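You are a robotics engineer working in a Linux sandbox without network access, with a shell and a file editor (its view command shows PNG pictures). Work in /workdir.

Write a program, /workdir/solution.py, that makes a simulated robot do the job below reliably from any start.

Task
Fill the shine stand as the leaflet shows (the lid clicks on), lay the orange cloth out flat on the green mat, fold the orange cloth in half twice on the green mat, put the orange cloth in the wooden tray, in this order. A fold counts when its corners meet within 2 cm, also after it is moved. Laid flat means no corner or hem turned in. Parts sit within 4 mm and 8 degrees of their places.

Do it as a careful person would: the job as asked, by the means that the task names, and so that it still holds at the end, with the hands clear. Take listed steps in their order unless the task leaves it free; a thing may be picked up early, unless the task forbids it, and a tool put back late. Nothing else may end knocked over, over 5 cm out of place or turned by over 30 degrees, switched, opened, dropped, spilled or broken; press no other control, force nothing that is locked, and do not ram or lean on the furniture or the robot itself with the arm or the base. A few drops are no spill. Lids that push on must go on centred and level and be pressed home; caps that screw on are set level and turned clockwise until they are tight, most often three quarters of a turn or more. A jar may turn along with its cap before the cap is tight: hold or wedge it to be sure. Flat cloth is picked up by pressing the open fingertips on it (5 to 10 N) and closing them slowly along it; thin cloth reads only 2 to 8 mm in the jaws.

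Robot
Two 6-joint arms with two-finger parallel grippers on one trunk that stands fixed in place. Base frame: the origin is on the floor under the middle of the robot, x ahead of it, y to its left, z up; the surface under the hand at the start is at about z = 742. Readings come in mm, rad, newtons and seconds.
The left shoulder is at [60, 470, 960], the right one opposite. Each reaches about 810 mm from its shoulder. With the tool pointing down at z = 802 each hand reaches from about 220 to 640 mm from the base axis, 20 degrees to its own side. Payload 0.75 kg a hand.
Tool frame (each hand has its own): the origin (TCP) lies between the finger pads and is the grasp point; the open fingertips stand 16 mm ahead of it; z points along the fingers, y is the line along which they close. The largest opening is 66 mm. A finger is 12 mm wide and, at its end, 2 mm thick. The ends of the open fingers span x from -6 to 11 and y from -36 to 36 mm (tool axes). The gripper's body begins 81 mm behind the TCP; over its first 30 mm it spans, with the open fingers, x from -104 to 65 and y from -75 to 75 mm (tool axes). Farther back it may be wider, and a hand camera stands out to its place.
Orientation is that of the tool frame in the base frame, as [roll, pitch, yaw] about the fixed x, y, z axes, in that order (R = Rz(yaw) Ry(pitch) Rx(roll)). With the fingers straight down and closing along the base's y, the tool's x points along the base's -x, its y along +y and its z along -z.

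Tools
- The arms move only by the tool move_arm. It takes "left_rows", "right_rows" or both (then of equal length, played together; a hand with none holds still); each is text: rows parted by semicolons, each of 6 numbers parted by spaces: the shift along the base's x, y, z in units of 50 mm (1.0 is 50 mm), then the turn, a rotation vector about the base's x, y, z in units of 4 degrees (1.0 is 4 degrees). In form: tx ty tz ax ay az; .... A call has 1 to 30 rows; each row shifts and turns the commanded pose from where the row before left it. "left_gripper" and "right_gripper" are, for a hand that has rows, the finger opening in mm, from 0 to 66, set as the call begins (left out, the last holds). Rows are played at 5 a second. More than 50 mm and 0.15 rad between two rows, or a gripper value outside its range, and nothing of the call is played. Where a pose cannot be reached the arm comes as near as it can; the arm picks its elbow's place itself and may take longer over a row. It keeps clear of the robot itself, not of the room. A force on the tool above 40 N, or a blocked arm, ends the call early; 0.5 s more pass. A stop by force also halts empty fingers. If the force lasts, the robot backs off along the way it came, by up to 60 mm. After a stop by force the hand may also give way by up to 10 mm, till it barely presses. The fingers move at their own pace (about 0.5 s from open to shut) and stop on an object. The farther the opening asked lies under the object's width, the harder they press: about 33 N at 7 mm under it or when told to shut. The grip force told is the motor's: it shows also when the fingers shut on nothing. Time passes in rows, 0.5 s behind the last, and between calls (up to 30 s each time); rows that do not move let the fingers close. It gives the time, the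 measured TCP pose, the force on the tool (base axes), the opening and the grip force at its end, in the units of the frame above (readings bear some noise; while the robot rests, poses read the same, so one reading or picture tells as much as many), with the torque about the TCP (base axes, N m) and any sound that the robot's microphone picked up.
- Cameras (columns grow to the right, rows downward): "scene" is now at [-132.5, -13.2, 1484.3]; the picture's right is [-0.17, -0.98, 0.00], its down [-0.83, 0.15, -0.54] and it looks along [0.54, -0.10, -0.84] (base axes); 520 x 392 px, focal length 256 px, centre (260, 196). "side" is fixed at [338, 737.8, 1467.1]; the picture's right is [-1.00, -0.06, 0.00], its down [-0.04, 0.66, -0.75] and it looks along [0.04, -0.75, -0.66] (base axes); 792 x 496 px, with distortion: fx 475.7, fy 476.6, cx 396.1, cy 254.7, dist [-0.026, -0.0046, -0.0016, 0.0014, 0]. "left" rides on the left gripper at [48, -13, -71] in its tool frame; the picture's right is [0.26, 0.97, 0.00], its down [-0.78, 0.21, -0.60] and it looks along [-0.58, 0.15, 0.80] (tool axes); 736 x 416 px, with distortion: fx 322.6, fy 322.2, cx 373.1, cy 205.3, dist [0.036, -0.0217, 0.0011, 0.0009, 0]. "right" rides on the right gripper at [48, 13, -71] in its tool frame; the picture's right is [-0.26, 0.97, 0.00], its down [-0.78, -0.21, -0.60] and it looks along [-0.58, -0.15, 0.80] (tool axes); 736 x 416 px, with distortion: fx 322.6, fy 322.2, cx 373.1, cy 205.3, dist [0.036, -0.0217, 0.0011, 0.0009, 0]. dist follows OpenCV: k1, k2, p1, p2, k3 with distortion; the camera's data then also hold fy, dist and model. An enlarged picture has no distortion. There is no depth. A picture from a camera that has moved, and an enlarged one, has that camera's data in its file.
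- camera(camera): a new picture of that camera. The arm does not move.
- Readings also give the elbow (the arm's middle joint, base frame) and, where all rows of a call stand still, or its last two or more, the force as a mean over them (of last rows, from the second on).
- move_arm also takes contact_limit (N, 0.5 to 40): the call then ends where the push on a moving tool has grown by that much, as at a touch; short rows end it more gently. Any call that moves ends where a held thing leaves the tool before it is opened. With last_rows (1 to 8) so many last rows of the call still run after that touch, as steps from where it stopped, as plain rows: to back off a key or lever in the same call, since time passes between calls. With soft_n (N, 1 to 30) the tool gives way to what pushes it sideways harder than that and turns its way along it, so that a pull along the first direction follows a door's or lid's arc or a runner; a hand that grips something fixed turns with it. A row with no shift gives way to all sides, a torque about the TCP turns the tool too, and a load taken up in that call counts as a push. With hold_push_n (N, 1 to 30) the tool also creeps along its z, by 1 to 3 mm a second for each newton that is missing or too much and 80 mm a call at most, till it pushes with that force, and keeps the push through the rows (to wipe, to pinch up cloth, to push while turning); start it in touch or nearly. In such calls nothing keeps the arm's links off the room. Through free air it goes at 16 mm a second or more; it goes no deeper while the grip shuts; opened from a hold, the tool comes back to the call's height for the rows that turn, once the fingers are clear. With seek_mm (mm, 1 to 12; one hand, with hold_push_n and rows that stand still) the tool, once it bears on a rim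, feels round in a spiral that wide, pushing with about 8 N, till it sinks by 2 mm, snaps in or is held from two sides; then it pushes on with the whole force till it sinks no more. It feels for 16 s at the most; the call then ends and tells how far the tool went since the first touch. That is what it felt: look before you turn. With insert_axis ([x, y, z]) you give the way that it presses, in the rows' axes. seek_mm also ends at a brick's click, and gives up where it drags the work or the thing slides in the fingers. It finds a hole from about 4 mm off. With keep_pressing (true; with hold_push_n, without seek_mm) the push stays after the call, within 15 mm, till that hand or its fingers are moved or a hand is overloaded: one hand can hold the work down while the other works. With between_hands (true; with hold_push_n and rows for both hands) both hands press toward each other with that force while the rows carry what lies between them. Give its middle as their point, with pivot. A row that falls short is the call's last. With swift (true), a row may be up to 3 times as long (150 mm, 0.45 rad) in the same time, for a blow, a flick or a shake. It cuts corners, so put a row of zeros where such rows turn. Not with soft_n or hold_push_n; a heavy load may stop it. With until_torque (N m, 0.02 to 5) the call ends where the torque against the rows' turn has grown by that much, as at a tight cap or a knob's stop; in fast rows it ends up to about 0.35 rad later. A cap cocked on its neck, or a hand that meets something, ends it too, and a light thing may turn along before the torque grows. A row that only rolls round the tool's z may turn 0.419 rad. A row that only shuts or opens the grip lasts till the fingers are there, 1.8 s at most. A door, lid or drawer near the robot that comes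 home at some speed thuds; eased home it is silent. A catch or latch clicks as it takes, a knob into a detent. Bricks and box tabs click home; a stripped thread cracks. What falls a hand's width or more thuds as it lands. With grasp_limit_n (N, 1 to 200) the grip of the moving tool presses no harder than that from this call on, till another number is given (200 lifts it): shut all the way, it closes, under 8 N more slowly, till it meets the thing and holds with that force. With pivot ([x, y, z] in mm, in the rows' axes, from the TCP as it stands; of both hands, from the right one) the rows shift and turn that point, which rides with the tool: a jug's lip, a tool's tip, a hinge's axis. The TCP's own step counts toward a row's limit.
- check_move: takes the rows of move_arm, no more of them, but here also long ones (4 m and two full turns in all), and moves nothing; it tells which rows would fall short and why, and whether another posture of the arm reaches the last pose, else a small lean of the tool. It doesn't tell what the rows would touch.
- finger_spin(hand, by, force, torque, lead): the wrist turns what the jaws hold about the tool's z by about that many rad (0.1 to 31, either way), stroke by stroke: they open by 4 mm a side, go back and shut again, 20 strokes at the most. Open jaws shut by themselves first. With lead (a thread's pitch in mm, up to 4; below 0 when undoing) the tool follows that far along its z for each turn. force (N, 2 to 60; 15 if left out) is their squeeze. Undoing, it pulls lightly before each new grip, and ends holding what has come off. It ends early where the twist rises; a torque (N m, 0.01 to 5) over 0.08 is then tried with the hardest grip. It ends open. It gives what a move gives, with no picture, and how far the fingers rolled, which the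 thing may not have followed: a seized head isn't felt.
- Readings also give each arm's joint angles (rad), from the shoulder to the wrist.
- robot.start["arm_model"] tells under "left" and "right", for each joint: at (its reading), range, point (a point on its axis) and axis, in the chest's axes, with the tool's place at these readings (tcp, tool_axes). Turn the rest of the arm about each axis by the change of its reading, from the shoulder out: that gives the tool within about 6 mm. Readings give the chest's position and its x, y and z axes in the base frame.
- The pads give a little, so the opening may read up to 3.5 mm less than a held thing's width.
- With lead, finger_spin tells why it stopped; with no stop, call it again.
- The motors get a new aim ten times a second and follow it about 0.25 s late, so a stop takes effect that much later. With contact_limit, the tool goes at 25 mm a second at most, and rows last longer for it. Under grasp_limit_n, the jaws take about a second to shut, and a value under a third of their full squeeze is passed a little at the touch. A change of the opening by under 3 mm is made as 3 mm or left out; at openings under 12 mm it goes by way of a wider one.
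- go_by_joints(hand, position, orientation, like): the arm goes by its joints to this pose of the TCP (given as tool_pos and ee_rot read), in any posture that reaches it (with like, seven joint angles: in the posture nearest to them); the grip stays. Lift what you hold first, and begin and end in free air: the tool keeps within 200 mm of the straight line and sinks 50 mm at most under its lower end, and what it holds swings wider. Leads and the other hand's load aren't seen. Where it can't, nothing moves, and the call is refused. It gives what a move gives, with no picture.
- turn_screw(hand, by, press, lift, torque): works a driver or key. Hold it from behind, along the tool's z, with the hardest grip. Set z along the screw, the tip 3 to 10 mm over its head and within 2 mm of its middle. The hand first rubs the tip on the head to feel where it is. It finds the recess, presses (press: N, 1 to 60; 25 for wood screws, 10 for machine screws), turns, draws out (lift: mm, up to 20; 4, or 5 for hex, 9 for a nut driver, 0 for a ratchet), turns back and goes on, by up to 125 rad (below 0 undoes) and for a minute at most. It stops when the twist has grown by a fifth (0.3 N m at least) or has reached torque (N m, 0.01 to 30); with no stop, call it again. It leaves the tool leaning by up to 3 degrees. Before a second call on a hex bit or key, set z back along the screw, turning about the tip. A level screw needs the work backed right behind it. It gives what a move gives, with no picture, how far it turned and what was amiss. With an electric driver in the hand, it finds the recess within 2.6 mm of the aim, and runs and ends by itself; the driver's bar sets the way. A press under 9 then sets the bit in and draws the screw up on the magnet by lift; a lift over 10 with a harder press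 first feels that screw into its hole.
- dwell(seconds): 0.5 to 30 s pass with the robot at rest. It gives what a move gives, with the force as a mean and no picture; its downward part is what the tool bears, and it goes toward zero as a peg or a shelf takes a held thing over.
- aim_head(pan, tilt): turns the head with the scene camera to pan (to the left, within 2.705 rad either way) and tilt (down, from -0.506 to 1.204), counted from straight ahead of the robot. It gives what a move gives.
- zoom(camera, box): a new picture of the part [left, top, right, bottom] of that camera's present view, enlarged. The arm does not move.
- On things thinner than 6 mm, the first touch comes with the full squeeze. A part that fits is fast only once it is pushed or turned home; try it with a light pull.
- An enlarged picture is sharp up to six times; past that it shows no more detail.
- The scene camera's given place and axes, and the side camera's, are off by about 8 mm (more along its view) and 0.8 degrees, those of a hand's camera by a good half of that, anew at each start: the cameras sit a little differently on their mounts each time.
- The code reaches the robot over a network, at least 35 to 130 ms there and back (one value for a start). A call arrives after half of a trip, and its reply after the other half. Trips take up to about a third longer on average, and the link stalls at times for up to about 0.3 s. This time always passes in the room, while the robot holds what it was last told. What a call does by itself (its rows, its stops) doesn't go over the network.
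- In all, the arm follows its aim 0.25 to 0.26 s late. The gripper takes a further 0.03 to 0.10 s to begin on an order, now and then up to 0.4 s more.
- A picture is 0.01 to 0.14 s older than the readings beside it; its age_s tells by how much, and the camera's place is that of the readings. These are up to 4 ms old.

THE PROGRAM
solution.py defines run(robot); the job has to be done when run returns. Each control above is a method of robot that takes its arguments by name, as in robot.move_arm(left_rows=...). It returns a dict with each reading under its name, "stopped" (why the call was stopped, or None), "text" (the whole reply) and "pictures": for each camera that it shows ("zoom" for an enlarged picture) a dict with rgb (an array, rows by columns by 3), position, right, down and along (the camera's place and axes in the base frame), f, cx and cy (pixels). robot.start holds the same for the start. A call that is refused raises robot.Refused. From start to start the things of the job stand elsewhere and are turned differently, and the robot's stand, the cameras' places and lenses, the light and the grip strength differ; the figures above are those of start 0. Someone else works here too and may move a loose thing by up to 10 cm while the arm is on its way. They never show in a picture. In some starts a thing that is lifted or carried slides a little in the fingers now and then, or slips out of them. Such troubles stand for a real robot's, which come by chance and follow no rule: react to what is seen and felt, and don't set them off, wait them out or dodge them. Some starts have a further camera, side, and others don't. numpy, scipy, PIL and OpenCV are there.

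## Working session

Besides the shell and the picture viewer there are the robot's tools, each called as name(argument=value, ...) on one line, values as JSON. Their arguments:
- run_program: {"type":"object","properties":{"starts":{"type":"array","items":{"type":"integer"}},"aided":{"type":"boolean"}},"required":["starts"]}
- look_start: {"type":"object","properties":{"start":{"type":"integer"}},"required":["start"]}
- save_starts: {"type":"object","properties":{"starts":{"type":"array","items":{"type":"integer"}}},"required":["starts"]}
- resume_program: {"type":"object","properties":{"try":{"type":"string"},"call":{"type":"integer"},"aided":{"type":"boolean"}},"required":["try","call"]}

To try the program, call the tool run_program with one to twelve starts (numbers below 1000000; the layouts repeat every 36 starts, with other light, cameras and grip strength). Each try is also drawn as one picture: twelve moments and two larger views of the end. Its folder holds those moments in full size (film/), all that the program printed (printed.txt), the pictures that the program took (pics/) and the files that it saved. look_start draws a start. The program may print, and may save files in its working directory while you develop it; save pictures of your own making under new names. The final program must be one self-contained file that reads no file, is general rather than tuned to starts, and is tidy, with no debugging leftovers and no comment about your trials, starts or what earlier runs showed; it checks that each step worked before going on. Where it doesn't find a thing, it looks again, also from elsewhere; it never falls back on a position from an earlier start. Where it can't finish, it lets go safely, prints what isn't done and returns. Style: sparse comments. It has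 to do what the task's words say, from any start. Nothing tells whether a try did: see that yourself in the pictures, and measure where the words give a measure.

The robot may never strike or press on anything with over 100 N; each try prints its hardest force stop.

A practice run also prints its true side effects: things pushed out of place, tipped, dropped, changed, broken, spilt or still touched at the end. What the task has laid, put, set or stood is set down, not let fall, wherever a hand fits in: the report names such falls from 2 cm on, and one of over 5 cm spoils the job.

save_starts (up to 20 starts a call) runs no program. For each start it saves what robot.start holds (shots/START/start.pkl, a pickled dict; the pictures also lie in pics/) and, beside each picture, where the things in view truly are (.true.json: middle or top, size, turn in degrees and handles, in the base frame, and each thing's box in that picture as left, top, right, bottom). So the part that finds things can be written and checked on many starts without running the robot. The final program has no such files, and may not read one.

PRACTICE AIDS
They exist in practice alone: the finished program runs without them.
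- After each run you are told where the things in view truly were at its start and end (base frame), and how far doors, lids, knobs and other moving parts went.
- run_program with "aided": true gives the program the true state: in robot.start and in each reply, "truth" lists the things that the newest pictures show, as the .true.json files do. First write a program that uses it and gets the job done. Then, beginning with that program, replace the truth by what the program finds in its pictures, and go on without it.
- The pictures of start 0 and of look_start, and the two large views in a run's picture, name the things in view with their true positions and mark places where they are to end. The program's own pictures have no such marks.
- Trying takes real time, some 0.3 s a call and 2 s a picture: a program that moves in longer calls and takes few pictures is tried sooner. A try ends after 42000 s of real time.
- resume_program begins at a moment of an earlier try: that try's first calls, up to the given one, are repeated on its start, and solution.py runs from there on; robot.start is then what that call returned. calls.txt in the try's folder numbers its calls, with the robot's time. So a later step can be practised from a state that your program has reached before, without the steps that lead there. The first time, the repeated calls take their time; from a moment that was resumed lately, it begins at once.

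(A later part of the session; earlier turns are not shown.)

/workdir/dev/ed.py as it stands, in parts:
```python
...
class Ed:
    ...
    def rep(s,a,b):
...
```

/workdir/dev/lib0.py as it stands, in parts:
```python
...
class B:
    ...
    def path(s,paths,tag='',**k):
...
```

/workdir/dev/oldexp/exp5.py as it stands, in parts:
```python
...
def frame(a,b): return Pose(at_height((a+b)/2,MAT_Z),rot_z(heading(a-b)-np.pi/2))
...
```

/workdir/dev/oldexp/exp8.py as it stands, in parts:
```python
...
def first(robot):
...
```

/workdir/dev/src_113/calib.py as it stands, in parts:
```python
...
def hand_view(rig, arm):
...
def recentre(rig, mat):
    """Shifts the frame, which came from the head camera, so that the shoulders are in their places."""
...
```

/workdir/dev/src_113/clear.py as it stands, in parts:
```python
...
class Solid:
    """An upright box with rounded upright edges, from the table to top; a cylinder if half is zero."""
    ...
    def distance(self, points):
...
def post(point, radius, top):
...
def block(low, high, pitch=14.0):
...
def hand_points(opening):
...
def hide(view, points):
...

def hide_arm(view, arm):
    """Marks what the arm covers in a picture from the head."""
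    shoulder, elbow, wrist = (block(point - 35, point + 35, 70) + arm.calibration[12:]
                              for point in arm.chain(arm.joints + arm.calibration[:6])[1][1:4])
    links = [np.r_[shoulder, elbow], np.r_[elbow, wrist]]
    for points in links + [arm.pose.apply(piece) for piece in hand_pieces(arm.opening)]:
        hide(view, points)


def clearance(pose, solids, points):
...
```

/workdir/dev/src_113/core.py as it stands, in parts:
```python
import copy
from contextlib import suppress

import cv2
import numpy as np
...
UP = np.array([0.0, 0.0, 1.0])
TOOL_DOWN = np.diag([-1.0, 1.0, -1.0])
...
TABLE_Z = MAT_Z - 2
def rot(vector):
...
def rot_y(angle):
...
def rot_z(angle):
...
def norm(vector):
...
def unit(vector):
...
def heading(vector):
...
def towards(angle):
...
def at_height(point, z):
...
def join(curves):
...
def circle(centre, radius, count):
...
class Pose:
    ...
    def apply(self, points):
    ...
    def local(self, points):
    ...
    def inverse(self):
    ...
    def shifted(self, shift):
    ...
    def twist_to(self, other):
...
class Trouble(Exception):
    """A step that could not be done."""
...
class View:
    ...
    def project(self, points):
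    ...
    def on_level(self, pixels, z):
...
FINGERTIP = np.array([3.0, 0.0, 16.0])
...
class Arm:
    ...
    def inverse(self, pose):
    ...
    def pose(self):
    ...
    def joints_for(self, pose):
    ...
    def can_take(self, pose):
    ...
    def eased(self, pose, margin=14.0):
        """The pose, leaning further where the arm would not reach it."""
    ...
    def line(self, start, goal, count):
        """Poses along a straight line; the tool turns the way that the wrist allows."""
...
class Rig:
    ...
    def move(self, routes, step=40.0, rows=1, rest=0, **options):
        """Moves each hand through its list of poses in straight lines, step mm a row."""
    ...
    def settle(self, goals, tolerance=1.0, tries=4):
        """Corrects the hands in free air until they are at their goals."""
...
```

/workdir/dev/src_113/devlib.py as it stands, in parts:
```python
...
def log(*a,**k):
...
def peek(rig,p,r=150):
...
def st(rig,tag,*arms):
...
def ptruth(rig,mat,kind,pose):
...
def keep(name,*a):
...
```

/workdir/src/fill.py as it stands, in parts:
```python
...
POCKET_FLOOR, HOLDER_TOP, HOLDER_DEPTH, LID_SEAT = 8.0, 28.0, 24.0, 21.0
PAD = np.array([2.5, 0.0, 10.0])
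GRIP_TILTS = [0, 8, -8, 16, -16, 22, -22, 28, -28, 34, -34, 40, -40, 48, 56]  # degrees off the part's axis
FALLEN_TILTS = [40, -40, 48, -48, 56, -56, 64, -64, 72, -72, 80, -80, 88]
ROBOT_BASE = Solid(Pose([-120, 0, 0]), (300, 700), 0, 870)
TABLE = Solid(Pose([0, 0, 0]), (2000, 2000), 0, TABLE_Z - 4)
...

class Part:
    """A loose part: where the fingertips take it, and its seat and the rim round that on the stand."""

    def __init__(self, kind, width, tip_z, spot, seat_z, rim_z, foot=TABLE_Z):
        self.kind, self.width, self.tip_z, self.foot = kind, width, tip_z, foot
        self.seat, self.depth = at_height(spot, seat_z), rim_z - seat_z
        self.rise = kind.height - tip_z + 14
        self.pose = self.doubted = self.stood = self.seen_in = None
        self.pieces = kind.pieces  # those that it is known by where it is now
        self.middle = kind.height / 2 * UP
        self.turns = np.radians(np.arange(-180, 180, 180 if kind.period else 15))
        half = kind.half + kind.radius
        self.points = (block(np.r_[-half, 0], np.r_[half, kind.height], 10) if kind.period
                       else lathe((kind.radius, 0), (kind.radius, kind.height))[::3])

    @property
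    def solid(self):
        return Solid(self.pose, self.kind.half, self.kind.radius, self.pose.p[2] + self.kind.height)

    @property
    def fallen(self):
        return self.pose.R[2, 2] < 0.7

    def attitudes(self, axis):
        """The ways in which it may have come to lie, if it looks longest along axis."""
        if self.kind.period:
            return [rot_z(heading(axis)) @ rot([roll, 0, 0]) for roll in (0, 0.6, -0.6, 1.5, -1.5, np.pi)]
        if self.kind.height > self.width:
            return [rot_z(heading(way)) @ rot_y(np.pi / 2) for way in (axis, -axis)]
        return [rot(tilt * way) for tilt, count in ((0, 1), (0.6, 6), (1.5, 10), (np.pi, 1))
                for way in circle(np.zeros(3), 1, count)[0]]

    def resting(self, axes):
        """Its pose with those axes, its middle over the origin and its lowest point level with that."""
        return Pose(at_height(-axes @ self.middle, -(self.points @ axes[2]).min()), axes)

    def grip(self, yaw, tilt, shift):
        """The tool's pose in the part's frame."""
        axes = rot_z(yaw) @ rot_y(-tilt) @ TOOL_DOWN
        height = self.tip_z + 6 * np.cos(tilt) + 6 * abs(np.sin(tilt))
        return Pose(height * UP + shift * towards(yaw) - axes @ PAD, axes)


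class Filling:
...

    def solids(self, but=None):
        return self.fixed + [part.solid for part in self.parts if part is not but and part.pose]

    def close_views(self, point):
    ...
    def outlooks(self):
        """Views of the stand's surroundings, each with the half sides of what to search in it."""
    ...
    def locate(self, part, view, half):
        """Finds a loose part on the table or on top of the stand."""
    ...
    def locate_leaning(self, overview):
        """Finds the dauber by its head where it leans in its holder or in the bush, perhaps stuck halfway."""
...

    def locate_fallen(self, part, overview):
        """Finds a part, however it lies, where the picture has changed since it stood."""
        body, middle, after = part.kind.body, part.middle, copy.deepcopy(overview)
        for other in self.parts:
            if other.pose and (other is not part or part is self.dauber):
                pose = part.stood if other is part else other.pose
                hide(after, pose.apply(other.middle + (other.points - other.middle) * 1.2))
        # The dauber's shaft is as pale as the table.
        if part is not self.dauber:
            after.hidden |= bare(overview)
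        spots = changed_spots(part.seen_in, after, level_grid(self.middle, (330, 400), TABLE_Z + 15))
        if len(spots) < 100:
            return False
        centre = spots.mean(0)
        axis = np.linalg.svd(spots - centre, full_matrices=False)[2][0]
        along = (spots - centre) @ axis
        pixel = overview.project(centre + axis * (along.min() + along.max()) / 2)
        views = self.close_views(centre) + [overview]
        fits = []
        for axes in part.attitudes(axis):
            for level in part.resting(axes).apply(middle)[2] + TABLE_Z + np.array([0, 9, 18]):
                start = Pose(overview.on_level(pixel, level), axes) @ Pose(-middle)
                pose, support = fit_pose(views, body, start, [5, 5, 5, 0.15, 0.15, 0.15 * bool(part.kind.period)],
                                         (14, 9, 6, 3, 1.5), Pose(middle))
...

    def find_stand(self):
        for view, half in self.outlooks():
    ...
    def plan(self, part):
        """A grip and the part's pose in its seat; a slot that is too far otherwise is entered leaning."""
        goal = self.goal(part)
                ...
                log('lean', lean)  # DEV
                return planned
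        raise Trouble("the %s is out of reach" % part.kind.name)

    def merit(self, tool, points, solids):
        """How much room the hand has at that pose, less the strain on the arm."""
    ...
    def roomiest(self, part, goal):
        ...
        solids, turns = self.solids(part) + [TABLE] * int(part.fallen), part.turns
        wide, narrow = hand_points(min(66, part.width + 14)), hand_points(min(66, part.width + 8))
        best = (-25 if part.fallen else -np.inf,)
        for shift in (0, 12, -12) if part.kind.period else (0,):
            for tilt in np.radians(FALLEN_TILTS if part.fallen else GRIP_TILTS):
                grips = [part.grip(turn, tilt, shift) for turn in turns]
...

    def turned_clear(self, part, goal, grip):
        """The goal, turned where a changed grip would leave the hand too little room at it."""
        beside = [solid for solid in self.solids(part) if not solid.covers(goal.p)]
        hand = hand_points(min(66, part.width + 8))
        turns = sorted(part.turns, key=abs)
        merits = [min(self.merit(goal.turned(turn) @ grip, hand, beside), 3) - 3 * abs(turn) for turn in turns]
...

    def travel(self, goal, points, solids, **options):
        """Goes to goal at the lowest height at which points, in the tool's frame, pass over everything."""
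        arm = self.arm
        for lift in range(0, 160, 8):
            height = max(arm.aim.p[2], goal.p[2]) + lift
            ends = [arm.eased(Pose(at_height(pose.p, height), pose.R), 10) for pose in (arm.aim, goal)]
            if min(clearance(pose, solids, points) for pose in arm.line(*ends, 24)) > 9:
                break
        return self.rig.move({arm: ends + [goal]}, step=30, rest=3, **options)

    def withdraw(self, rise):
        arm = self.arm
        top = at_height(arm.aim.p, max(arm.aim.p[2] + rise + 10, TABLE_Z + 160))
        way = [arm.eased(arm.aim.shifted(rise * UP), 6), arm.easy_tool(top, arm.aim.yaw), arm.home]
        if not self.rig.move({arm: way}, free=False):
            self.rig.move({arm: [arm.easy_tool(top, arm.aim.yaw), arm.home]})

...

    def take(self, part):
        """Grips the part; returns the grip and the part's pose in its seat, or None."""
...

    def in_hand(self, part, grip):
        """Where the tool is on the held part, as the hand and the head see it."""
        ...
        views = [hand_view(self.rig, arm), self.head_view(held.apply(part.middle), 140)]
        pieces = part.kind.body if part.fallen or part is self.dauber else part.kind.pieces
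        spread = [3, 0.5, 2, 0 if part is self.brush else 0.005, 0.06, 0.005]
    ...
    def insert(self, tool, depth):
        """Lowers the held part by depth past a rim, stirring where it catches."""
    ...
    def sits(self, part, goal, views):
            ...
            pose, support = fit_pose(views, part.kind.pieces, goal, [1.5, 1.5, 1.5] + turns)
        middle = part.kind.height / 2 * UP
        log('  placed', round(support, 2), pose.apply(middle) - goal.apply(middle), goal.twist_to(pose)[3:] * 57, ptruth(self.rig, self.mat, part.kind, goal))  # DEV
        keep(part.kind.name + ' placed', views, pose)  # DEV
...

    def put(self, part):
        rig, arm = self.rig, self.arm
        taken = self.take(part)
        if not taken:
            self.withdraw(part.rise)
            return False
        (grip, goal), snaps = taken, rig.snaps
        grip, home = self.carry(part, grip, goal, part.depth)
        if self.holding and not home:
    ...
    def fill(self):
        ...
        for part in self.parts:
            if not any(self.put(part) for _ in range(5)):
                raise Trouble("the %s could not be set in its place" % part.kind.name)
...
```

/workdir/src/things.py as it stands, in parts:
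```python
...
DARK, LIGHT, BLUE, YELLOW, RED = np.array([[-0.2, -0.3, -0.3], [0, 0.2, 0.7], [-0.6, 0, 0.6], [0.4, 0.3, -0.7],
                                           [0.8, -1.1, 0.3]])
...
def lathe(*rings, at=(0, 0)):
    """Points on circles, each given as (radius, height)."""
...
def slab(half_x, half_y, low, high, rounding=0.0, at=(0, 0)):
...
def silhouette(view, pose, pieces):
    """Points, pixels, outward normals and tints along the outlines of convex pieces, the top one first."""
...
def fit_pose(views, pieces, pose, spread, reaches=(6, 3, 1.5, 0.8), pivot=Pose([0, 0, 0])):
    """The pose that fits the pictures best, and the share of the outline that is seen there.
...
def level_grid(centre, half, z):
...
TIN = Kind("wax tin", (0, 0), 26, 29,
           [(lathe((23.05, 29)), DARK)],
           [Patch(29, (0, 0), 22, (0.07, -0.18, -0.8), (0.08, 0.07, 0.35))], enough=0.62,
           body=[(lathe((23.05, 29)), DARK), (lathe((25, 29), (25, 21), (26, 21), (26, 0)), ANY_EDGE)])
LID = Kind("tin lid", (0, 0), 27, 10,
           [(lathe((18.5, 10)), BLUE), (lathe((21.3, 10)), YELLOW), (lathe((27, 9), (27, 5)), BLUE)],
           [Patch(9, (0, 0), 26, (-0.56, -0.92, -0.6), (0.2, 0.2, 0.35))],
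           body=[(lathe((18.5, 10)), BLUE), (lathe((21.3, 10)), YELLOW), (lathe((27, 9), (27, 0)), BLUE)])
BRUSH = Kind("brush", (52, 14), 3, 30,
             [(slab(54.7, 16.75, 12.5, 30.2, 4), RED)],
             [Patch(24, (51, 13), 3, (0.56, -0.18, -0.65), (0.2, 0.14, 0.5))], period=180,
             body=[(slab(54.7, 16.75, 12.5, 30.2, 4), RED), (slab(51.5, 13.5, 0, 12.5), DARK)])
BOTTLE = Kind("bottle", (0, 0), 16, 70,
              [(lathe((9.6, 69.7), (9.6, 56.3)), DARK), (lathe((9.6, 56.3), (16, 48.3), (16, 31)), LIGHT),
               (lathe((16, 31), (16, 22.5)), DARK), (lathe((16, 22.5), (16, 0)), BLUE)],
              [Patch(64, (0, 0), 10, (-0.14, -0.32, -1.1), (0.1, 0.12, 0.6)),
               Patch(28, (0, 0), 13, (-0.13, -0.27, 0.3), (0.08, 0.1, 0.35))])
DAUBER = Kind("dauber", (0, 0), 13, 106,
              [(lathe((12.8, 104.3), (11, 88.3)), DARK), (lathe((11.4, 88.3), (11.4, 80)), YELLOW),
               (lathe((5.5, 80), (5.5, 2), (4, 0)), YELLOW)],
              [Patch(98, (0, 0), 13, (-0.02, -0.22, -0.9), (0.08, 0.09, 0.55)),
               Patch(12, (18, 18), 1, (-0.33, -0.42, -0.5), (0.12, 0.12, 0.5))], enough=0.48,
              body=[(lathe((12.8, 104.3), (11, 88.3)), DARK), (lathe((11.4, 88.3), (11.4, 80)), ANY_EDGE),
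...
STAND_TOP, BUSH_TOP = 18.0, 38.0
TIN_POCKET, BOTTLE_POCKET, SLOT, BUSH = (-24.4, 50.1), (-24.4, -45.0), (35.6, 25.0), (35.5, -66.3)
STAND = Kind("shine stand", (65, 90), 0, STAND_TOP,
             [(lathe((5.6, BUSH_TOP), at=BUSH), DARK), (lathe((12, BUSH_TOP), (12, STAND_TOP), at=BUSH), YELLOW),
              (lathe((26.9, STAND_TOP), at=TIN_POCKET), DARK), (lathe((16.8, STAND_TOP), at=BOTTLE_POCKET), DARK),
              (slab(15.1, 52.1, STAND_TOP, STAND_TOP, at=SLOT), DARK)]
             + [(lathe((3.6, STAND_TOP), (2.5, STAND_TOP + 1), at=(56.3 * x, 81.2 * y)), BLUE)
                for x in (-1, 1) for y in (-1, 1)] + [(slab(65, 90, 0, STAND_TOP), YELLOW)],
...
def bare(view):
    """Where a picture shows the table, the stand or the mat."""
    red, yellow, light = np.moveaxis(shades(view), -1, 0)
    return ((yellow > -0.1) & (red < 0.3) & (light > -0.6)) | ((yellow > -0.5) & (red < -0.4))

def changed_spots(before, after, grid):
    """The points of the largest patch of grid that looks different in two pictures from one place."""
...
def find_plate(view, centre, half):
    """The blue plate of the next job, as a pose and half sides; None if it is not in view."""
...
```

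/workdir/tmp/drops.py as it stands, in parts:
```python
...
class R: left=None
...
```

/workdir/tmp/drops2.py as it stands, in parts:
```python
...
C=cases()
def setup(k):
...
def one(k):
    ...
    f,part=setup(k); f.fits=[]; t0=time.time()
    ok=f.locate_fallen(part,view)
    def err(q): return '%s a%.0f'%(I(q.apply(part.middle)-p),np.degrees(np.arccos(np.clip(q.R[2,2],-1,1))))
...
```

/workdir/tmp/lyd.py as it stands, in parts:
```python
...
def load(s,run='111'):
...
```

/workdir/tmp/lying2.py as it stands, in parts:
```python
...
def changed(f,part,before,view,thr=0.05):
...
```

View /workdir/tmp/v.png

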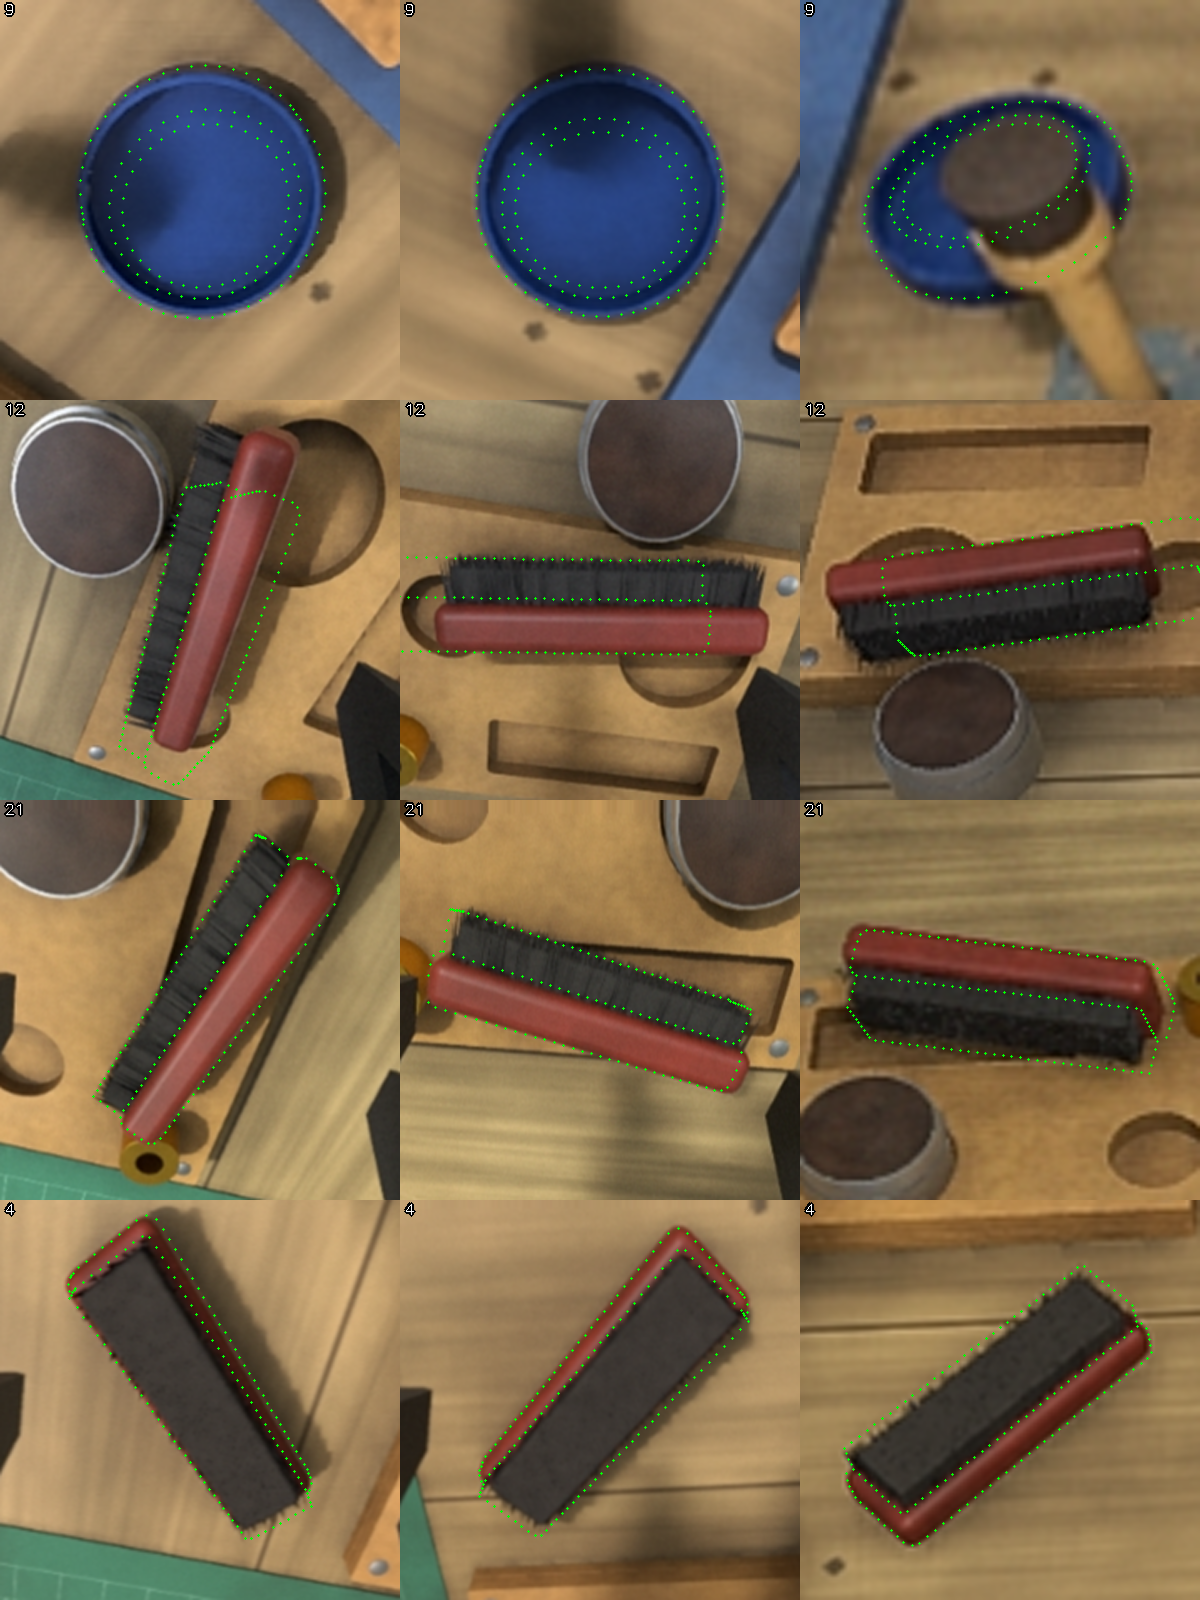

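```bash
cd /workdir && PYTHONPATH=dev python3 - <<'EOF'
from ed import Ed
with Ed('src/things.py') as e:
    e.rep('''body=[(slab(54.7, 16.75, 12.5, 30.2, 4), RED), (slab(51.5, 13.5, 0, 12.5), DARK)])''','''body=[(slab(54.7, 16.75, 14, 30.2, 4), RED), (slab(50.3, 12.4, 1, 14), DARK - 0.3 * RED)])''')
    e.rep('''body=[(lathe((18.5, 10)), BLUE), (lathe((21.3, 10)), YELLOW), (lathe((27, 9), (27, 0)), BLUE)])''','''body=[(lathe((18.5, 10)), BLUE), (lathe((21.3, 10)), YELLOW), (lathe((27, 9), (27, 0)), BLUE),
                 (lathe((24.8, 0)), DARK)])''')
with Ed('src/fill.py') as e:
    a=e.s.index('        body, middle, after = part.kind.body'); b=e.s.index('        if len(spots) < 100')
    e.s=e.s[:a]+'''        body, middle = part.kind.body, part.middle
        others = [other.shell(other.pose) for other in self.parts if other.pose and other is not part]
        after = covered(overview, others + [part.shell(part.stood)] * (part is self.dauber))
        # The dauber's shaft is as pale as the table.
        if part is not self.dauber:
            after.hidden |= bare(overview)
        spots = changed_spots(part.seen_in, after, level_grid(self.middle, (330, 400), TABLE_Z + 15))
'''+e.s[b:]
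    e.rep('''        views = self.close_views(centre) + [overview]
        fits = []''','''        views = [covered(view, others) for view in self.close_views(centre) + [overview]]
        fits = []''')
    e.rep('''    def attitudes(self, axis):''','''    def shell(self, pose):
        return pose.apply(self.middle + (self.points - self.middle) * 1.2)

    def attitudes(self, axis):''')
with Ed('src/clear.py') as e:
    e.rep('''def hide_arm(view, arm):''','''def covered(view, clouds):
    view = copy.deepcopy(view)
    for points in clouds:
        hide(view, points)
    return view


def hide_arm(view, arm):''')
EOF
OMP_NUM_THREADS=1 OPENBLAS_NUM_THREADS=1 python3 tmp/drops2.py
```

```text
 0 s0  brush    t180 True 1s 208 0.87 [0,0,0] a177 | 69 0.63 [4,-1,-12] a31 | 64 0.64 [3,0,-12] a17
 1 s1  wax tin  t180 True 3s 70 0.99 [0,1,-2] a178 | 49 0.78 [20,14,-36] a171 | 41 0.75 [1,1,0] a107
 2 s1  brush    t19  True 1s 163 0.93 [1,0,-1] a21 | 137 0.83 [-1,-2,-1] a14 | 60 0.54 [-3,1,9] a166
 3 s10 wax tin  t90  True 3s 89 0.97 [1,0,-1] a90 | 71 0.72 [-1,0,-1] a85 | 47 0.74 [-1,1,-3] a169
 4 s10 brush    t180 True 1s 181 0.83 [0,0,0] a179 | 95 0.62 [-2,-2,2] a156 | 90 0.70 [1,1,-12] a15
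 5 s11 wax tin  t90  True 3s 71 0.77 [0,1,1] a90 | 40 0.67 [0,1,2] a89 | 24 0.63 [5,2,1] a109
 6 s11 brush    t90  True 1s 136 0.74 [1,0,0] a92 | 21 0.47 [-13,-2,5] a25 | 15 0.44 [-6,0,0] a58
 7 s14 wax tin  t180 True 3s 70 0.87 [1,0,-2] a179 | 59 0.80 [3,1,0] a108 | 54 0.77 [5,2,-2] a155
 8 s2  wax tin  t44  True 3s 107 0.85 [1,0,-1] a46 | 70 0.71 [1,-1,-4] a36 | 60 0.91 [3,-1,-6] a154
 9 s2  tin lid  t180 True 4s 138 0.89 [0,0,-2] a178 | 55 0.56 [1,0,0] a10 | 11 0.43 [0,0,-1] a24
10 s2  brush    t78  True 1s 163 0.82 [0,0,0] a79 | 65 0.60 [-1,1,-13] a3 | 49 0.57 [-11,-2,4] a22
11 s3  wax tin  t50  True 3s 108 0.84 [1,0,1] a51 | 70 0.89 [-1,0,0] a137 | 31 0.63 [-1,-1,-3] a108
12 s3  brush    t78  True 1s 72 0.69 [3,1,-2] a66 | 28 0.50 [1,-4,4] a75 | 23 0.48 [4,-17,1] a67
13 s4  wax tin  t90  True 3s 124 0.83 [0,0,0] a91 | 66 0.73 [1,0,1] a87 | 18 0.49 [2,-1,1] a146
14 s4  brush    t22  True 1s 212 0.97 [0,-1,-1] a23 | 84 0.60 [4,-1,15] a170 | 56 0.54 [1,-1,-3] a115
15 s6  wax tin  t14  True 3s 161 0.86 [0,1,-1] a14 | 88 0.80 [0,0,-6] a172 | 72 0.73 [0,1,-3] a113
16 s6  tin lid  t180 True 4s 132 0.87 [0,0,0] a180 | 47 0.54 [0,-1,3] a12 | -32 0.25 [-27,-20,46] a83
17 s6  brush    t180 True 1s 191 0.83 [0,0,0] a177 | 76 0.65 [4,-1,-9] a39 | 69 0.62 [0,0,-11] a3
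18 s7  wax tin  t180 False 3s 37 0.58 [1,-1,-2] a163 | 19 0.49 [0,-1,2] a104 | 7 0.43 [0,-1,2] a101
19 s8  wax tin  t34  True 3s 198 0.96 [0,0,-1] a34 | 91 0.87 [2,0,-6] a154 | 87 0.66 [-6,-4,2] a23
20 s8  tin lid  t180 True 4s 109 0.92 [0,0,0] a179 | 36 0.53 [0,0,3] a11 | 28 0.55 [-3,0,5] a131
21 s8  brush    t78  True 1s 143 0.75 [3,-1,-2] a69 | 53 0.53 [16,-5,3] a111 | 23 0.49 [1,-1,0] a32
22 s9  wax tin  t180 True 4s 51 0.69 [2,1,-3] a171 | 41 0.64 [1,2,1] a110 | 17 0.46 [1,1,0] a6
23 s9  brush    t90  True 1s 145 0.76 [1,0,-1] a91 | 72 0.57 [-15,5,2] a103 | 35 0.48 [1,1,-1] a170
24 s0  bottle   t89  True 0s 178 0.92 [3,2,0] a88 | 92 0.67 [16,12,1] a90 | -31 0.28 [-13,-6,21] a137
25 s1  dauber   t85  True 0s 127 0.81 [-2,1,0] a83 | -7 0.38 [0,1,1] a96 | -23 0.33 [3,-7,19] a114
26 s10 bottle   t89  True 0s 166 0.88 [0,-4,0] a89 | 64 0.59 [-3,12,0] a91 | -34 0.30 [8,6,-12] a113
27 s2  bottle   t91  True 0s 168 0.88 [0,-3,0] a92 | 80 0.63 [-1,14,1] a90 | -35 0.30 [1,6,2] a108
28 s3  dauber   t99  True 0s 164 0.91 [9,-6,0] a98 | 0 0.40 [8,-6,3] a76 | -10 0.37 [-2,-4,1] a83
29 s4  bottle   t90  True 0s 189 0.95 [2,-3,0] a91 | 75 0.62 [1,-20,1] a84 | -85 0.15 [2,-7,3] a88
30 s5  dauber   t85  False 0s -26 0.31 [-36,18,24] a87 | -27 0.31 [-8,33,-13] a87 | -36 0.28 [-33,21,21] a96
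31 s6  bottle   t90  True 0s 114 0.84 [-5,1,0] a89 | 54 0.58 [-7,-15,1] a88 | -63 0.17 [7,0,-32] a107
32 s7  dauber   t85  True 0s 163 0.91 [-7,4,0] a83 | 78 0.64 [-15,3,2] a84 | 20 0.46 [-10,4,0] a105
33 s8  bottle   t90  True 0s 150 0.84 [5,3,0] a91 | 68 0.60 [5,18,-1] a94 | -17 0.35 [5,-7,-3] a58
34 s9  dauber   t100 True 0s 154 0.90 [-2,7,0] a100 | 103 0.73 [-1,9,-8] a90 | 14 0.45 [-4,8,2] a101
```

```bash
cd /workdir && for d in runs/112_start*; do grep -A1 "  fallen" $d/log.txt | grep plan; done; echo; cat runs/10[0-4]_start*/log.txt | grep "^plan" | awk '{print $2,$3}' | sort | uniq -c | sort -k1nr | head -3;  cat runs/10[0-4]_start*/log.txt | grep "^plan" | sed 's/.*\[ *//' | awk '{print int($1/5)*5}' | sort -n | uniq -c
```

```text
plan bottle [ 4.  8.  8.  0. 48.]
plan bottle [-7.  1.  5.  0. 64.]
plan bottle [ 2.  9.  7.  0. 56.]
plan dauber [ -6.   2.   5.   0. -72.]
plan bottle [-2.  8.  5.  0. 64.]
plan bottle [-8. -2.  7.  0. 56.]
plan dauber [ -2.  10.   5.   0. -72.]
plan bottle [-4.  7.  3.  0. 64.]
plan dauber [-11.  -2.   5.   0. -72.]

     45 tin lid
     41 wax tin
     32 bottle [11.
      1 -20
     35 -10
     28 0
     55 5
     71 10
     18 15
```

```bash
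cd /workdir && PYTHONPATH=dev python3 - <<'EOF'
from ed import Ed
with Ed('src/fill.py') as e:
    e.rep('''FALLEN_TILTS = [40, -40, 48, -48, 56, -56, 64, -64, 72, -72, 80, -80, 88]
''','''FALLEN_TILTS = [-48, -56, 64, -64, 72, -72, 80, -80, 88]
DETOURS = sorted(((lift, aside) for lift in range(0, 160, 8) for aside in (0, 50, -50, 100, -100)),
                 key=lambda way: way[0] + abs(way[1]) / 4)
''')
    a=e.s.index('class Part:'); b=e.s.index('    def solids(self')
    e.s=e.s[:a]+'''class Part:
    """A loose part: where the fingertips take it, and its seat and the rim round that on the stand.

    leans are the angles from upright at which it may be set down on the table to drop onto a face."""

    def __init__(self, kind, width, tip_z, spot, seat_z, rim_z, leans, foot=TABLE_Z):
        self.kind, self.width, self.tip_z, self.foot = kind, width, tip_z, foot
        self.seat, self.depth, self.leans = at_height(spot, seat_z), rim_z - seat_z, np.radians(leans)
        self.rise, self.middle = kind.height - tip_z + 14, kind.height / 2 * UP
        self.pose = self.doubted = self.stood = self.seen_in = None
        self.pieces = kind.pieces  # those that it is known by where it is now
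        self.turns = np.radians(np.arange(-180, 180, 180 if kind.period else 15))
        half = kind.half + kind.radius
        self.points = (block(np.r_[-half, 0], np.r_[half, kind.height], 10) if kind.period
                       else lathe((kind.radius, 0), (kind.radius, kind.height))[::3])

    @property
    def tilt(self):
        return np.arccos(np.clip(self.pose.R[2, 2], -1, 1))

    @property
    def fallen(self):
        return self.tilt > 0.3

    @property
    def solid(self):
        if self.fallen:
            top = self.pose.apply(self.points)[:, 2].max()
            return post(self.pose.apply(self.middle), norm(self.points - self.middle).max(), top)
        return Solid(self.pose, self.kind.half, self.kind.radius, self.pose.p[2] + self.kind.height)

    def shell(self, pose):
        return pose.apply(self.middle + (self.points - self.middle) * 1.2)

    def hand(self, room):
        return hand_points(min(66, self.width + room))

    def attitudes(self, axis):
        """The ways in which it may have come to lie, if it looks longest along axis."""
        if self.kind.period:
            return [rot_z(heading(axis)) @ rot([roll, 0, 0]) for roll in (0, 0.6, -0.6, 1.5, -1.5, np.pi)]
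        if self.kind.height > self.width:
            return [np.eye(3)] + [rot_z(heading(way)) @ rot_y(np.pi / 2) for way in (axis, -axis)]
        return [rot(tilt * way) for tilt, count in ((0, 1), (0.6, 6), (1.5, 10), (np.pi, 1))
                for way in circle(np.zeros(3), 1, count)[0]]

    def resting(self, axes):
        """Its pose with those axes, its middle over the origin and its lowest point level with that."""
        return Pose(at_height(-axes @ self.middle, -(self.points @ axes[2]).min()), axes)

    def grip(self, yaw, tilt, shift):
        """The tool's pose in the part's frame."""
        axes = rot_z(yaw) @ rot_y(-tilt) @ TOOL_DOWN
        height = self.tip_z + 6 * np.cos(tilt) + 6 * abs(np.sin(tilt))
        return Pose(height * UP + shift * towards(yaw) - axes @ PAD, axes)

    def stray_grips(self):
        """All grips from above as it lies; a brush on its side is taken by its back and its bristles."""
        low = self.pose.apply(self.points)[:, 2].min()
        waists = [Pose((self.tip_z + 6) * UP)] + [Pose(self.middle, rot([np.pi / 2, 0, 0]))] * bool(self.kind.period)
        for waist, yaw, tilt in product(waists, self.turns, np.radians(np.arange(-180, 180, 6))):
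            tool = self.pose @ waist @ Pose([0, 0, 0], rot_z(yaw) @ rot_y(tilt) @ TOOL_DOWN) @ Pose(-PAD)
            if tool.R[2, 2] < -0.55 and abs(tool.R[2, 1]) < 0.5:
                sunk = low + 2 + 6 * abs(tool.R[2, 0]) - tool.apply(FINGERTIP)[2]
                yield self.pose.inverse() @ tool.shifted(max(sunk, 0) * UP)


class Filling:
    def __init__(self, rig, mat):
        self.rig, self.mat, self.arm = rig, mat, rig.left
        self.tin = Part(TIN, 52, 13, TIN_POCKET, POCKET_FLOOR, STAND_TOP, [0, 15, 30, 42, 90, 180])
        self.lid = Part(LID, 54, 2, TIN_POCKET, POCKET_FLOOR + LID_SEAT, POCKET_FLOOR + TIN.height,
                        [0, 30, 45, 55, 65, 180])
        self.brush = Part(BRUSH, 34, 15, SLOT, POCKET_FLOOR, STAND_TOP, [0, 15, 22, 29, 85, 100, 112, 180])
        self.bottle = Part(BOTTLE, 31, 28, BOTTLE_POCKET, POCKET_FLOOR, STAND_TOP, [0, 90])
        self.dauber = Part(DAUBER, 24, 82, BUSH, POCKET_FLOOR, BUSH_TOP, [85], TABLE_Z + HOLDER_TOP - HOLDER_DEPTH)
        self.parts = [self.tin, self.lid, self.brush, self.bottle, self.dauber]
        self.middle = mat.apply([-40, 340, 0])
        self.stand, self.fixed = None, [ROBOT_BASE]

'''+e.s[b:]
    a=e.s.index('    def locate_fallen'); b=e.s.index('    def find_stand(')
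    e.s=e.s[:a]+'''    def changes(self, part, overview, others):
        """Where the picture has changed since the part was seen standing."""
        after = covered(overview, others)
        # The dauber's shaft is as pale as the table.
        if part is self.dauber:
            hide(after, part.shell(part.stood))
        else:
            after.hidden |= bare(overview)
        return changed_spots(part.seen_in, after, level_grid(self.middle, (330, 400), TABLE_Z + 15))

    def locate_fallen(self, part, overview, found):
        """Finds a part however it lies, where it was found or else where the picture has changed."""
        body, middle = part.kind.body, part.middle
        others = [other.shell(other.pose) for other in self.parts if other.pose and other is not part]
        spots = part.pose.apply(part.points) if found else self.changes(part, overview, others)
        if len(spots) < 100 and not found:
            return False
        centre = spots.mean(0)
        axis = np.linalg.svd(spots - centre, full_matrices=False)[2][0]
        along = (spots - centre) @ axis
        pixel = overview.project(centre + axis * (along.min() + along.max()) / 2)
        views = [covered(view, others) for view in self.close_views(centre) + [overview]]
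        fits = []
        for axes, floor in product(part.attitudes(axis), TABLE_Z + np.array([0, 9, 18, 28])):
            start = Pose(overview.on_level(pixel, floor + part.resting(axes).apply(middle)[2]), axes) @ Pose(-middle)
            pose, support = fit_pose(views, body, start, [5, 5, 5, 0.15, 0.15, 0.15 * bool(part.kind.period)],
                                     (14, 9, 6, 3, 1.5), Pose(middle))
            fits.append(((support - 0.4) * sum(len(silhouette(view, pose, body)[0]) for view in views), support, pose))
        _, support, pose = max(fits, key=lambda fit: fit[0])
        self.fits = fits  # DEV
        log('  fallen', len(spots), round(support, 2), pose.apply(middle), pose.R[:, 2], ptruth(self.rig, self.mat, part.kind, pose))  # DEV
        keep('fallen', views, part.seen_in, pose)  # DEV
        if support > 0.56:
            part.pose, part.pieces = pose, body
            if part.tilt < 0.1:
                part.pose = Pose(pose.apply(middle) - middle, rot_z(pose.yaw))
        return support > 0.56

    def survey(self, first, doubtful=False):
        """Looks for the parts from first on, and closely at that one if it is missing or in doubt."""
        for count, (view, half) in enumerate(self.outlooks()):
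            found = [self.locate(part, view, half) for part in self.parts[self.parts.index(first):]][0]
            log()  # DEV
            if count == 0 and first.stood and (doubtful or not found):
                found |= (first is self.dauber and self.locate_leaning(view)) or self.locate_fallen(first, view, found)
            if found:
                return
            keep('lost', view)  # DEV
        raise Trouble("the %s was not found" % first.kind.name)

'''+e.s[b:]
    e.rep('''        """A grip and the part's pose in its seat; a slot that is too far otherwise is entered leaning."""''',
          '''        """A grip and the part's pose in its seat, or None; a slot that is too far otherwise is entered leaning."""''')
    e.rep('''                return planned
        raise Trouble("the %s is out of reach" % part.kind.name)
''','''                return planned
''')
    e.rep('''        wide, narrow = hand_points(min(66, part.width + 14)), hand_points(min(66, part.width + 8))
        best = (-25 if part.fallen else -np.inf,)
        for shift in (0, 12, -12) if part.kind.period else (0,):
            for tilt in np.radians(FALLEN_TILTS if part.fallen else GRIP_TILTS):''','''        wide, narrow = part.hand(14), part.hand(8)
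        best = (-14 if part.fallen else -np.inf,)
        for shift in (0, 12, -12) if part.kind.period else (0,):
            for tilt in np.radians(GRIP_TILTS + FALLEN_TILTS * int(part.fallen)):''')
    e.rep('''    def turned_clear(self, part, goal, grip):''','''    def free_spots(self, solids):
        grid = level_grid(self.mat.apply([-55, 365, 0]), (145, 115), TABLE_Z)[::5, ::5]
        room = np.min([solid.distance(grid.reshape(-1, 3)) for solid in solids], 0).reshape(grid.shape[:2])
        return grid[(room == ndimage.maximum_filter(room, 5)) & (room > 0.6 * room.max())]

    def plan_righting(self, part):
        """A grip, and a pose on a free spot of the table from which the part drops nearer to upright."""
        solids, wide, narrow, options = self.solids(part), part.hand(14), part.hand(10), {}
        for grip in part.stray_grips() if part.fallen else ():
            taking = self.merit(part.pose @ grip, wide, solids)
            if taking < -8 or clearance(part.pose @ grip, [TABLE], wide) < 4:
                continue
            for lean in np.r_[part.leans, -part.leans]:
                rest = part.resting(rot(lean * (towards(0) if part.kind.period else grip.R[:, 1])))
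                gap = max(2, 1 - (rest @ grip).apply(narrow)[:, 2].min())
                score, alike = taking - 18 * abs(lean) - 0.6 * gap, (abs(lean), *np.round((rest @ grip).R[2], 1))
                if gap < 17 and score > options.get(alike, [-np.inf])[0]:
                    options[alike] = score, grip, rest.shifted(gap * UP)
        places = [Pose(spot, rot_z(yaw)) for spot in self.free_spots(solids) for yaw in np.arange(16) * np.pi / 8]
        best = (-np.inf,)
        for score, grip, rest in sorted(options.values(), key=lambda option: -option[0])[:40]:
            for goal in (place @ rest for place in places if score + 12 > best[0]):
                setting = min(self.merit(goal @ grip, narrow, solids), clearance(goal, solids, part.points) - 8)
                setting -= norm(self.arm.joints_for(goal @ grip) - self.arm.joints_for(part.pose @ grip))
                if setting > -8 and score + setting > best[0]:
                    best = score + setting, grip, goal
                    chosen = np.round([score, setting, goal.p[0], goal.p[1], np.degrees(np.arccos(goal.R[2, 2])), goal.apply(part.points)[:, 2].min() - TABLE_Z]), np.round((part.pose @ grip).R[2], 2) * 10, np.round((goal @ grip).R[2], 2) * 10  # DEV
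        if len(best) == 1:
            raise Trouble("the %s is out of reach" % part.kind.name)
        log('righting', part.kind.name, len(options), len(places) // 16, *chosen)  # DEV
        return best[1:]

    def turned_clear(self, part, goal, grip):''')
    e.rep('''        hand = hand_points(min(66, part.width + 8))
        turns = sorted(part.turns, key=abs)''','''        hand, turns = part.hand(8), sorted(part.turns, key=abs)''')
    a=e.s.index('    def travel('); b=e.s.index('    def withdraw(')
    e.s=e.s[:a]+'''    def travel(self, goal, points, solids, **options):
        """Goes to goal by a low way on which points, in the tool's frame, pass over or beside everything."""
        arm = self.arm
        for lift, aside in (way for way in DETOURS if self.holding and "grip" not in options or not way[1]):
            height = max(arm.aim.p[2], goal.p[2]) + lift
            way = [arm.eased(Pose(at_height(pose.p, height), pose.R), 10) for pose in (arm.aim, goal)]
            if aside:
                halfway = arm.line(*way, 40)[19]
                way.insert(1, halfway.shifted(aside * np.cross(unit(way[1].p - way[0].p), UP)))
            if (not aside or arm.can_take(way[1])) and all(
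                    clearance(pose, solids, points) > 9 for ends in zip(way, way[1:]) for pose in arm.line(*ends, 24)):
                break
        if self.holding and "grip" not in options: log('  way', lift, aside)  # DEV
        return self.rig.move({arm: way + [goal]}, step=30, rest=3, **options)

'''+e.s[b:]
    a=e.s.index('    def take(self'); b=e.s.index('    def in_hand(')
    e.s=e.s[:a]+'''    def take(self, part, grip):
        """Grips the part; returns where the tool has come to be on it, or None."""
        rig, arm = self.rig, self.arm
        expected, opening = part.pose, min(66, part.width + 14)
        if not self.travel((expected @ grip).shifted(part.rise * UP), hand_points(66), self.solids(), grip=66):
            return None
        view = hand_view(rig, arm)
        turn = 0.03 if part.kind.period else 0
        pose, support = fit_pose([view], part.pieces, expected, [1, 1, 1, 0, 0, turn])
        log('  near', round(support, 2), pose.p - expected.p, ptruth(rig, self.mat, part.kind, pose))  # DEV
        keep(part.kind.name + ' near', view, pose)  # DEV
        if support > 0.45 and norm(expected.twist_to(pose) * [1, 1, 1, 0, 0, 60]) < 5:
            part.pose = pose
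        else:
            # It has been moved, unless it is found in the same place again.
            again = part.doubted is not None and norm(part.doubted - expected.p) < 3
            part.doubted = expected.p
            if not again:
                return None
        tool = part.pose @ grip
        rig.move({arm: [tool.shifted((part.rise - 8) * UP)]}, grip=opening)
        rig.settle({arm: tool.shifted((part.rise - 9) * UP)}, 1.5, 2)
        if rig.move({arm: [tool]}, step=8, rest=1) and arm.pose.p[2] < tool.p[2] + 4:
            rig.move({arm: [tool]}, grip=0, grasp_limit_n=25, free=False)
            st(rig, '  shut', arm)  # DEV
            by_faces = abs(grip.R[2, 1]) > 0.5
            if abs(arm.opening - (part.kind.height if by_faces else part.width)) < 5:
                grip = part.pose.inverse() @ arm.pose
                return grip.shifted(-grip.R[:, 1] * ((grip.p - by_faces * part.middle) @ grip.R[:, 1]))
            rig.move({arm: [tool]}, grip=opening, free=False)
        return None

    def set_aside(self, part, grip, goal):
        rig, arm = self.rig, self.arm
        points = np.r_[hand_points(part.width), grip.local(part.points)]
        rig.move({arm: [arm.aim.shifted(20 * UP)]}, step=8, free=False)
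        for tool in (pose @ grip for pose in (goal, goal, part.pose) if self.holding):
            if self.travel(tool.shifted(16 * UP), points, self.solids(part) + [TABLE]):
                rig.settle({arm: tool.shifted(12 * UP)}, 1.5, 2)
                rig.move({arm: [tool]}, step=4, rest=1, free=False)
                break
        st(rig, '  aside', arm); peek(rig, goal.p, 110)  # DEV
        rig.move({arm: [arm.aim]}, grip=min(66, part.width + 10), rest=2, free=False)
        rig.move({arm: [arm.aim.shifted(-30 * arm.aim.R[:, 2])]}, step=8, free=False)

'''+e.s[b:]
    e.rep('''        pieces = part.kind.body if part.fallen or part is self.dauber else part.kind.pieces''','''        pieces = part.kind.body if part is self.dauber else part.pieces''')
    e.rep('''        middle = part.kind.height / 2 * UP
        log('  placed\'''','''        middle = part.middle
        log('  placed\'''')
    e.rep('''    def put(self, part):
        rig, arm = self.rig, self.arm
        taken = self.take(part)
        if not taken:
            self.withdraw(part.rise)
            return False
        (grip, goal), snaps = taken, rig.snaps
''','''    def put(self, part, again):
        """One attempt to set the part in its seat, or else to right it; tells whether it sits there now."""
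        rig, arm = self.rig, self.arm
        self.survey(part, again)
        planned = self.plan(part)
        grip, goal = planned or self.plan_righting(part)
        grip, snaps = self.take(part, grip), rig.snaps
        if grip and not planned:
            self.set_aside(part, grip, goal)
        if not (grip and planned):
            self.withdraw(part.rise + 20 * part.fallen)
            return False
''')
    e.rep('''any(self.put(part) for _ in range(5))''','''any(self.put(part, attempt > 0) for attempt in range(8))''')
with Ed('src/things.py') as e:
    e.rep('''    return ((yellow > -0.1) & (red < 0.3) & (light > -0.6))''','''    return ((yellow > -0.1) & (red - yellow < 0.3) & (light > -0.6))''')
with Ed('src/core.py') as e:
    e.rep('''from contextlib import suppress
''','''from contextlib import suppress
from itertools import product
''')
EOF
sed -i 's/ok=f.locate_fallen(part,view)/ok=f.locate_fallen(part,view,False)/' tmp/drops2.py
cat > tmp/drops4.py <<'EOF'
import sys; sys.path.insert(0,'/workdir/tmp')
from drops2 import *
def plan(k):
    s,i,before,view,close,p,tilt,stand,mat=C[k]
    rig,ex=pickle.load(open('/workdir/cache/%s.pkl'%s,'rb')); recentre(rig,ex['mat'])
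    f,part=setup(k); f.arm=rig.left; f.rig=rig; out=[]
    fill.log=lambda *a,**k: out.append(' '.join(map(str,a)))
    if not os.path.exists('/workdir/tmp/fit%d.pkl'%k): return ''
    part.pose=pickle.load(open('/workdir/tmp/fit%d.pkl'%k,'rb'))[0]
    f.fixed+=[Solid(stand,STAND.half,0,TABLE_Z+STAND_TOP),post(stand.apply(at_height(BUSH,0)),12,TABLE_Z+BUSH_TOP),Solid(mat@Pose([-90,430,0]),(20,20),0,TABLE_Z+30)]
    plate=find_plate(before,f.middle,(300,400))
    if plate: f.fixed+=[Solid(*plate,1,TABLE_Z+9),Solid(plate[0],plate[1]-15,0,TABLE_Z+28)]
    t0=time.time()
    try: f.plan(part) or f.plan_righting(part)
    except Trouble as e: out.append(str(e))
    return '%2d s%-2s t%-3d %.0fs '%(k,s,tilt,time.time()-t0)+' | '.join(o for o in out if not o.startswith('lean'))
if __name__=='__main__':
    for r in Pool(2).imap(plan,[int(a) for a in sys.argv[1:]] or range(len(C))): print(r,flush=True)
EOF
export OMP_NUM_THREADS=1 OPENBLAS_NUM_THREADS=1; grep -n "def recentre" -A12 src/calib.py; python3 tmp/drops2.py | cut -c1-70 | grep -c True;  python3 tmp/drops4.py
```

```text
221:def recentre(rig, mat):
222-    """Shifts the frame, which came from the head camera, so that the shoulders are in their places."""
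223-    shift = -at_height(np.mean([arm.calibration[12:] for arm in rig.arms], 0), 0)
224-    rig.head = rig.head.placed(rig.head.pose.shifted(shift))
225-    for arm in rig.arms:
226-        arm.calibration[12:] += shift
227-        arm.aim = arm.aim.shifted(shift)
228-    return mat.shifted(shift)
34
 0 s0  t180 1s righting brush 5 5 [-46.  11. 318. 183. 180.   2.] [ 1.9  0.5 -9.8] [ 2.1  0.  -9.8]
 1 s1  t180 3s righting wax tin 24 14 [-36.   9. 254. 150.  90.   2.] [-8.  -0.1 -6. ] [ 5.9 -0.  -8.1]
 2 s1  t19  0s plan brush [14. 12. 11. 12. -8.]
 3 s10 t90  1s plan wax tin [-7. -1.  6.  0. 56.]
 4 s10 t180 1s righting brush 3 5 [-46.  12. 315. 147. 180.   2.] [ 0.9 -0.6 -9.9] [ 1.  -0.  -9.9]
 5 s11 t90  1s plan wax tin [ -0.   7.   4.   0. -48.]
 6 s11 t90  1s righting brush 73 1 [ -1.   0. 326. 159.  29.   6.] [ -0.9   0.3 -10. ] [-0.5 -8.7 -4.8]
 7 s14 t180 2s righting wax tin 8 13 [-61.  11. 263. 243. 180.   2.] [ 3.2  0.1 -9.5] [ 3.1 -0.  -9.5]
 8 s2  t44  1s plan wax tin [ 12.  11.  11.   0. -28.]
 9 s2  t180 1s the tin lid is out of reach
10 s2  t78  2s righting brush 63 5 [ -1.   6. 322. 162.  29.   5.] [ 0.3 -1.7 -9.8] [-0.  -8.7 -4.8]
11 s3  t50  1s plan wax tin [11.  9. 12.  0. 16.]
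12 s3  t78  1s righting brush 57 1 [-13.   6. 322. 177.  29.   5.] [-0.1  3.9 -9.2] [ 0.   8.7 -4.8]
13 s4  t90  3s righting wax tin 43 15 [ -5.  10. 295. 217.  42.   2.] [-0.1 -2.1 -9.8] [ 7.4  0.  -6.7]
14 s4  t22  1s the brush is out of reach
15 s6  t14  1s plan wax tin [10.  8. 12.  0. 16.]
16 s6  t180 3s righting tin lid 13 13 [-46.  11. 480. 371. 180.   2.] [ 2.1  0.  -9.8] [ 2.1 -0.  -9.8]
17 s6  t180 1s righting brush 7 1 [-46.  11. 320. 151. 180.   2.] [ 2.7  0.4 -9.6] [ 3.1  0.  -9.5]
18 s7  t180 1s the wax tin is out of reach
19 s8  t34  1s plan wax tin [  6.   8.   8.   0. -40.]
20 s8  t180 1s righting tin lid 10 1 [-60.  10. 299.  54. 180.   2.] [-2.2  0.1 -9.7] [-2.1  0.  -9.8]
21 s8  t78  1s righting brush 53 4 [-15.   2. 324.  60.  29.   5.] [ 0.1 -3.6 -9.3] [-0.  -8.7 -4.8]
22 s9  t180 1s righting wax tin 1 2 [-66.  12. 292. 157. 180.   2.] [  0.5   0.1 -10. ] [ 2.1 -0.  -9.8]
23 s9  t90  1s righting brush 87 1 [ -2.   1. 327. 162.  29.   6.] [ -0.9   0.2 -10. ] [-0.5 -8.7 -4.8]
24 s0  t89  1s plan bottle [ 4.  8.  8.  0. 48.]
25 s1  t85  2s righting dauber 10 10 [-16.  12. 344. 160.  85.   2.] [ 6.  0. -8.] [ 5.7  0.  -8.2]
26 s10 t89  1s plan bottle [-7.  0.  5.  0. 64.]
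27 s2  t91  1s plan bottle [ 2.  8.  7.  0. 56.]
28 s3  t99  1s plan dauber [ -6.   2.   5.   0. -72.]
29 s4  t90  1s plan bottle [-1.  8.  5.  0. 64.]
30 s5  t85  1s plan dauber [12. 12. 11.  0. 28.]
31 s6  t90  1s plan bottle [-8. -2.  8.  0. 48.]
32 s7  t85  1s plan dauber [ -2.   4.   7.   0. -64.]
33 s8  t90  0s plan bottle [-4.  7.  3.  0. 64.]
34 s9  t100 1s plan dauber [-13.  -1.  -2.   0.  80.]
```

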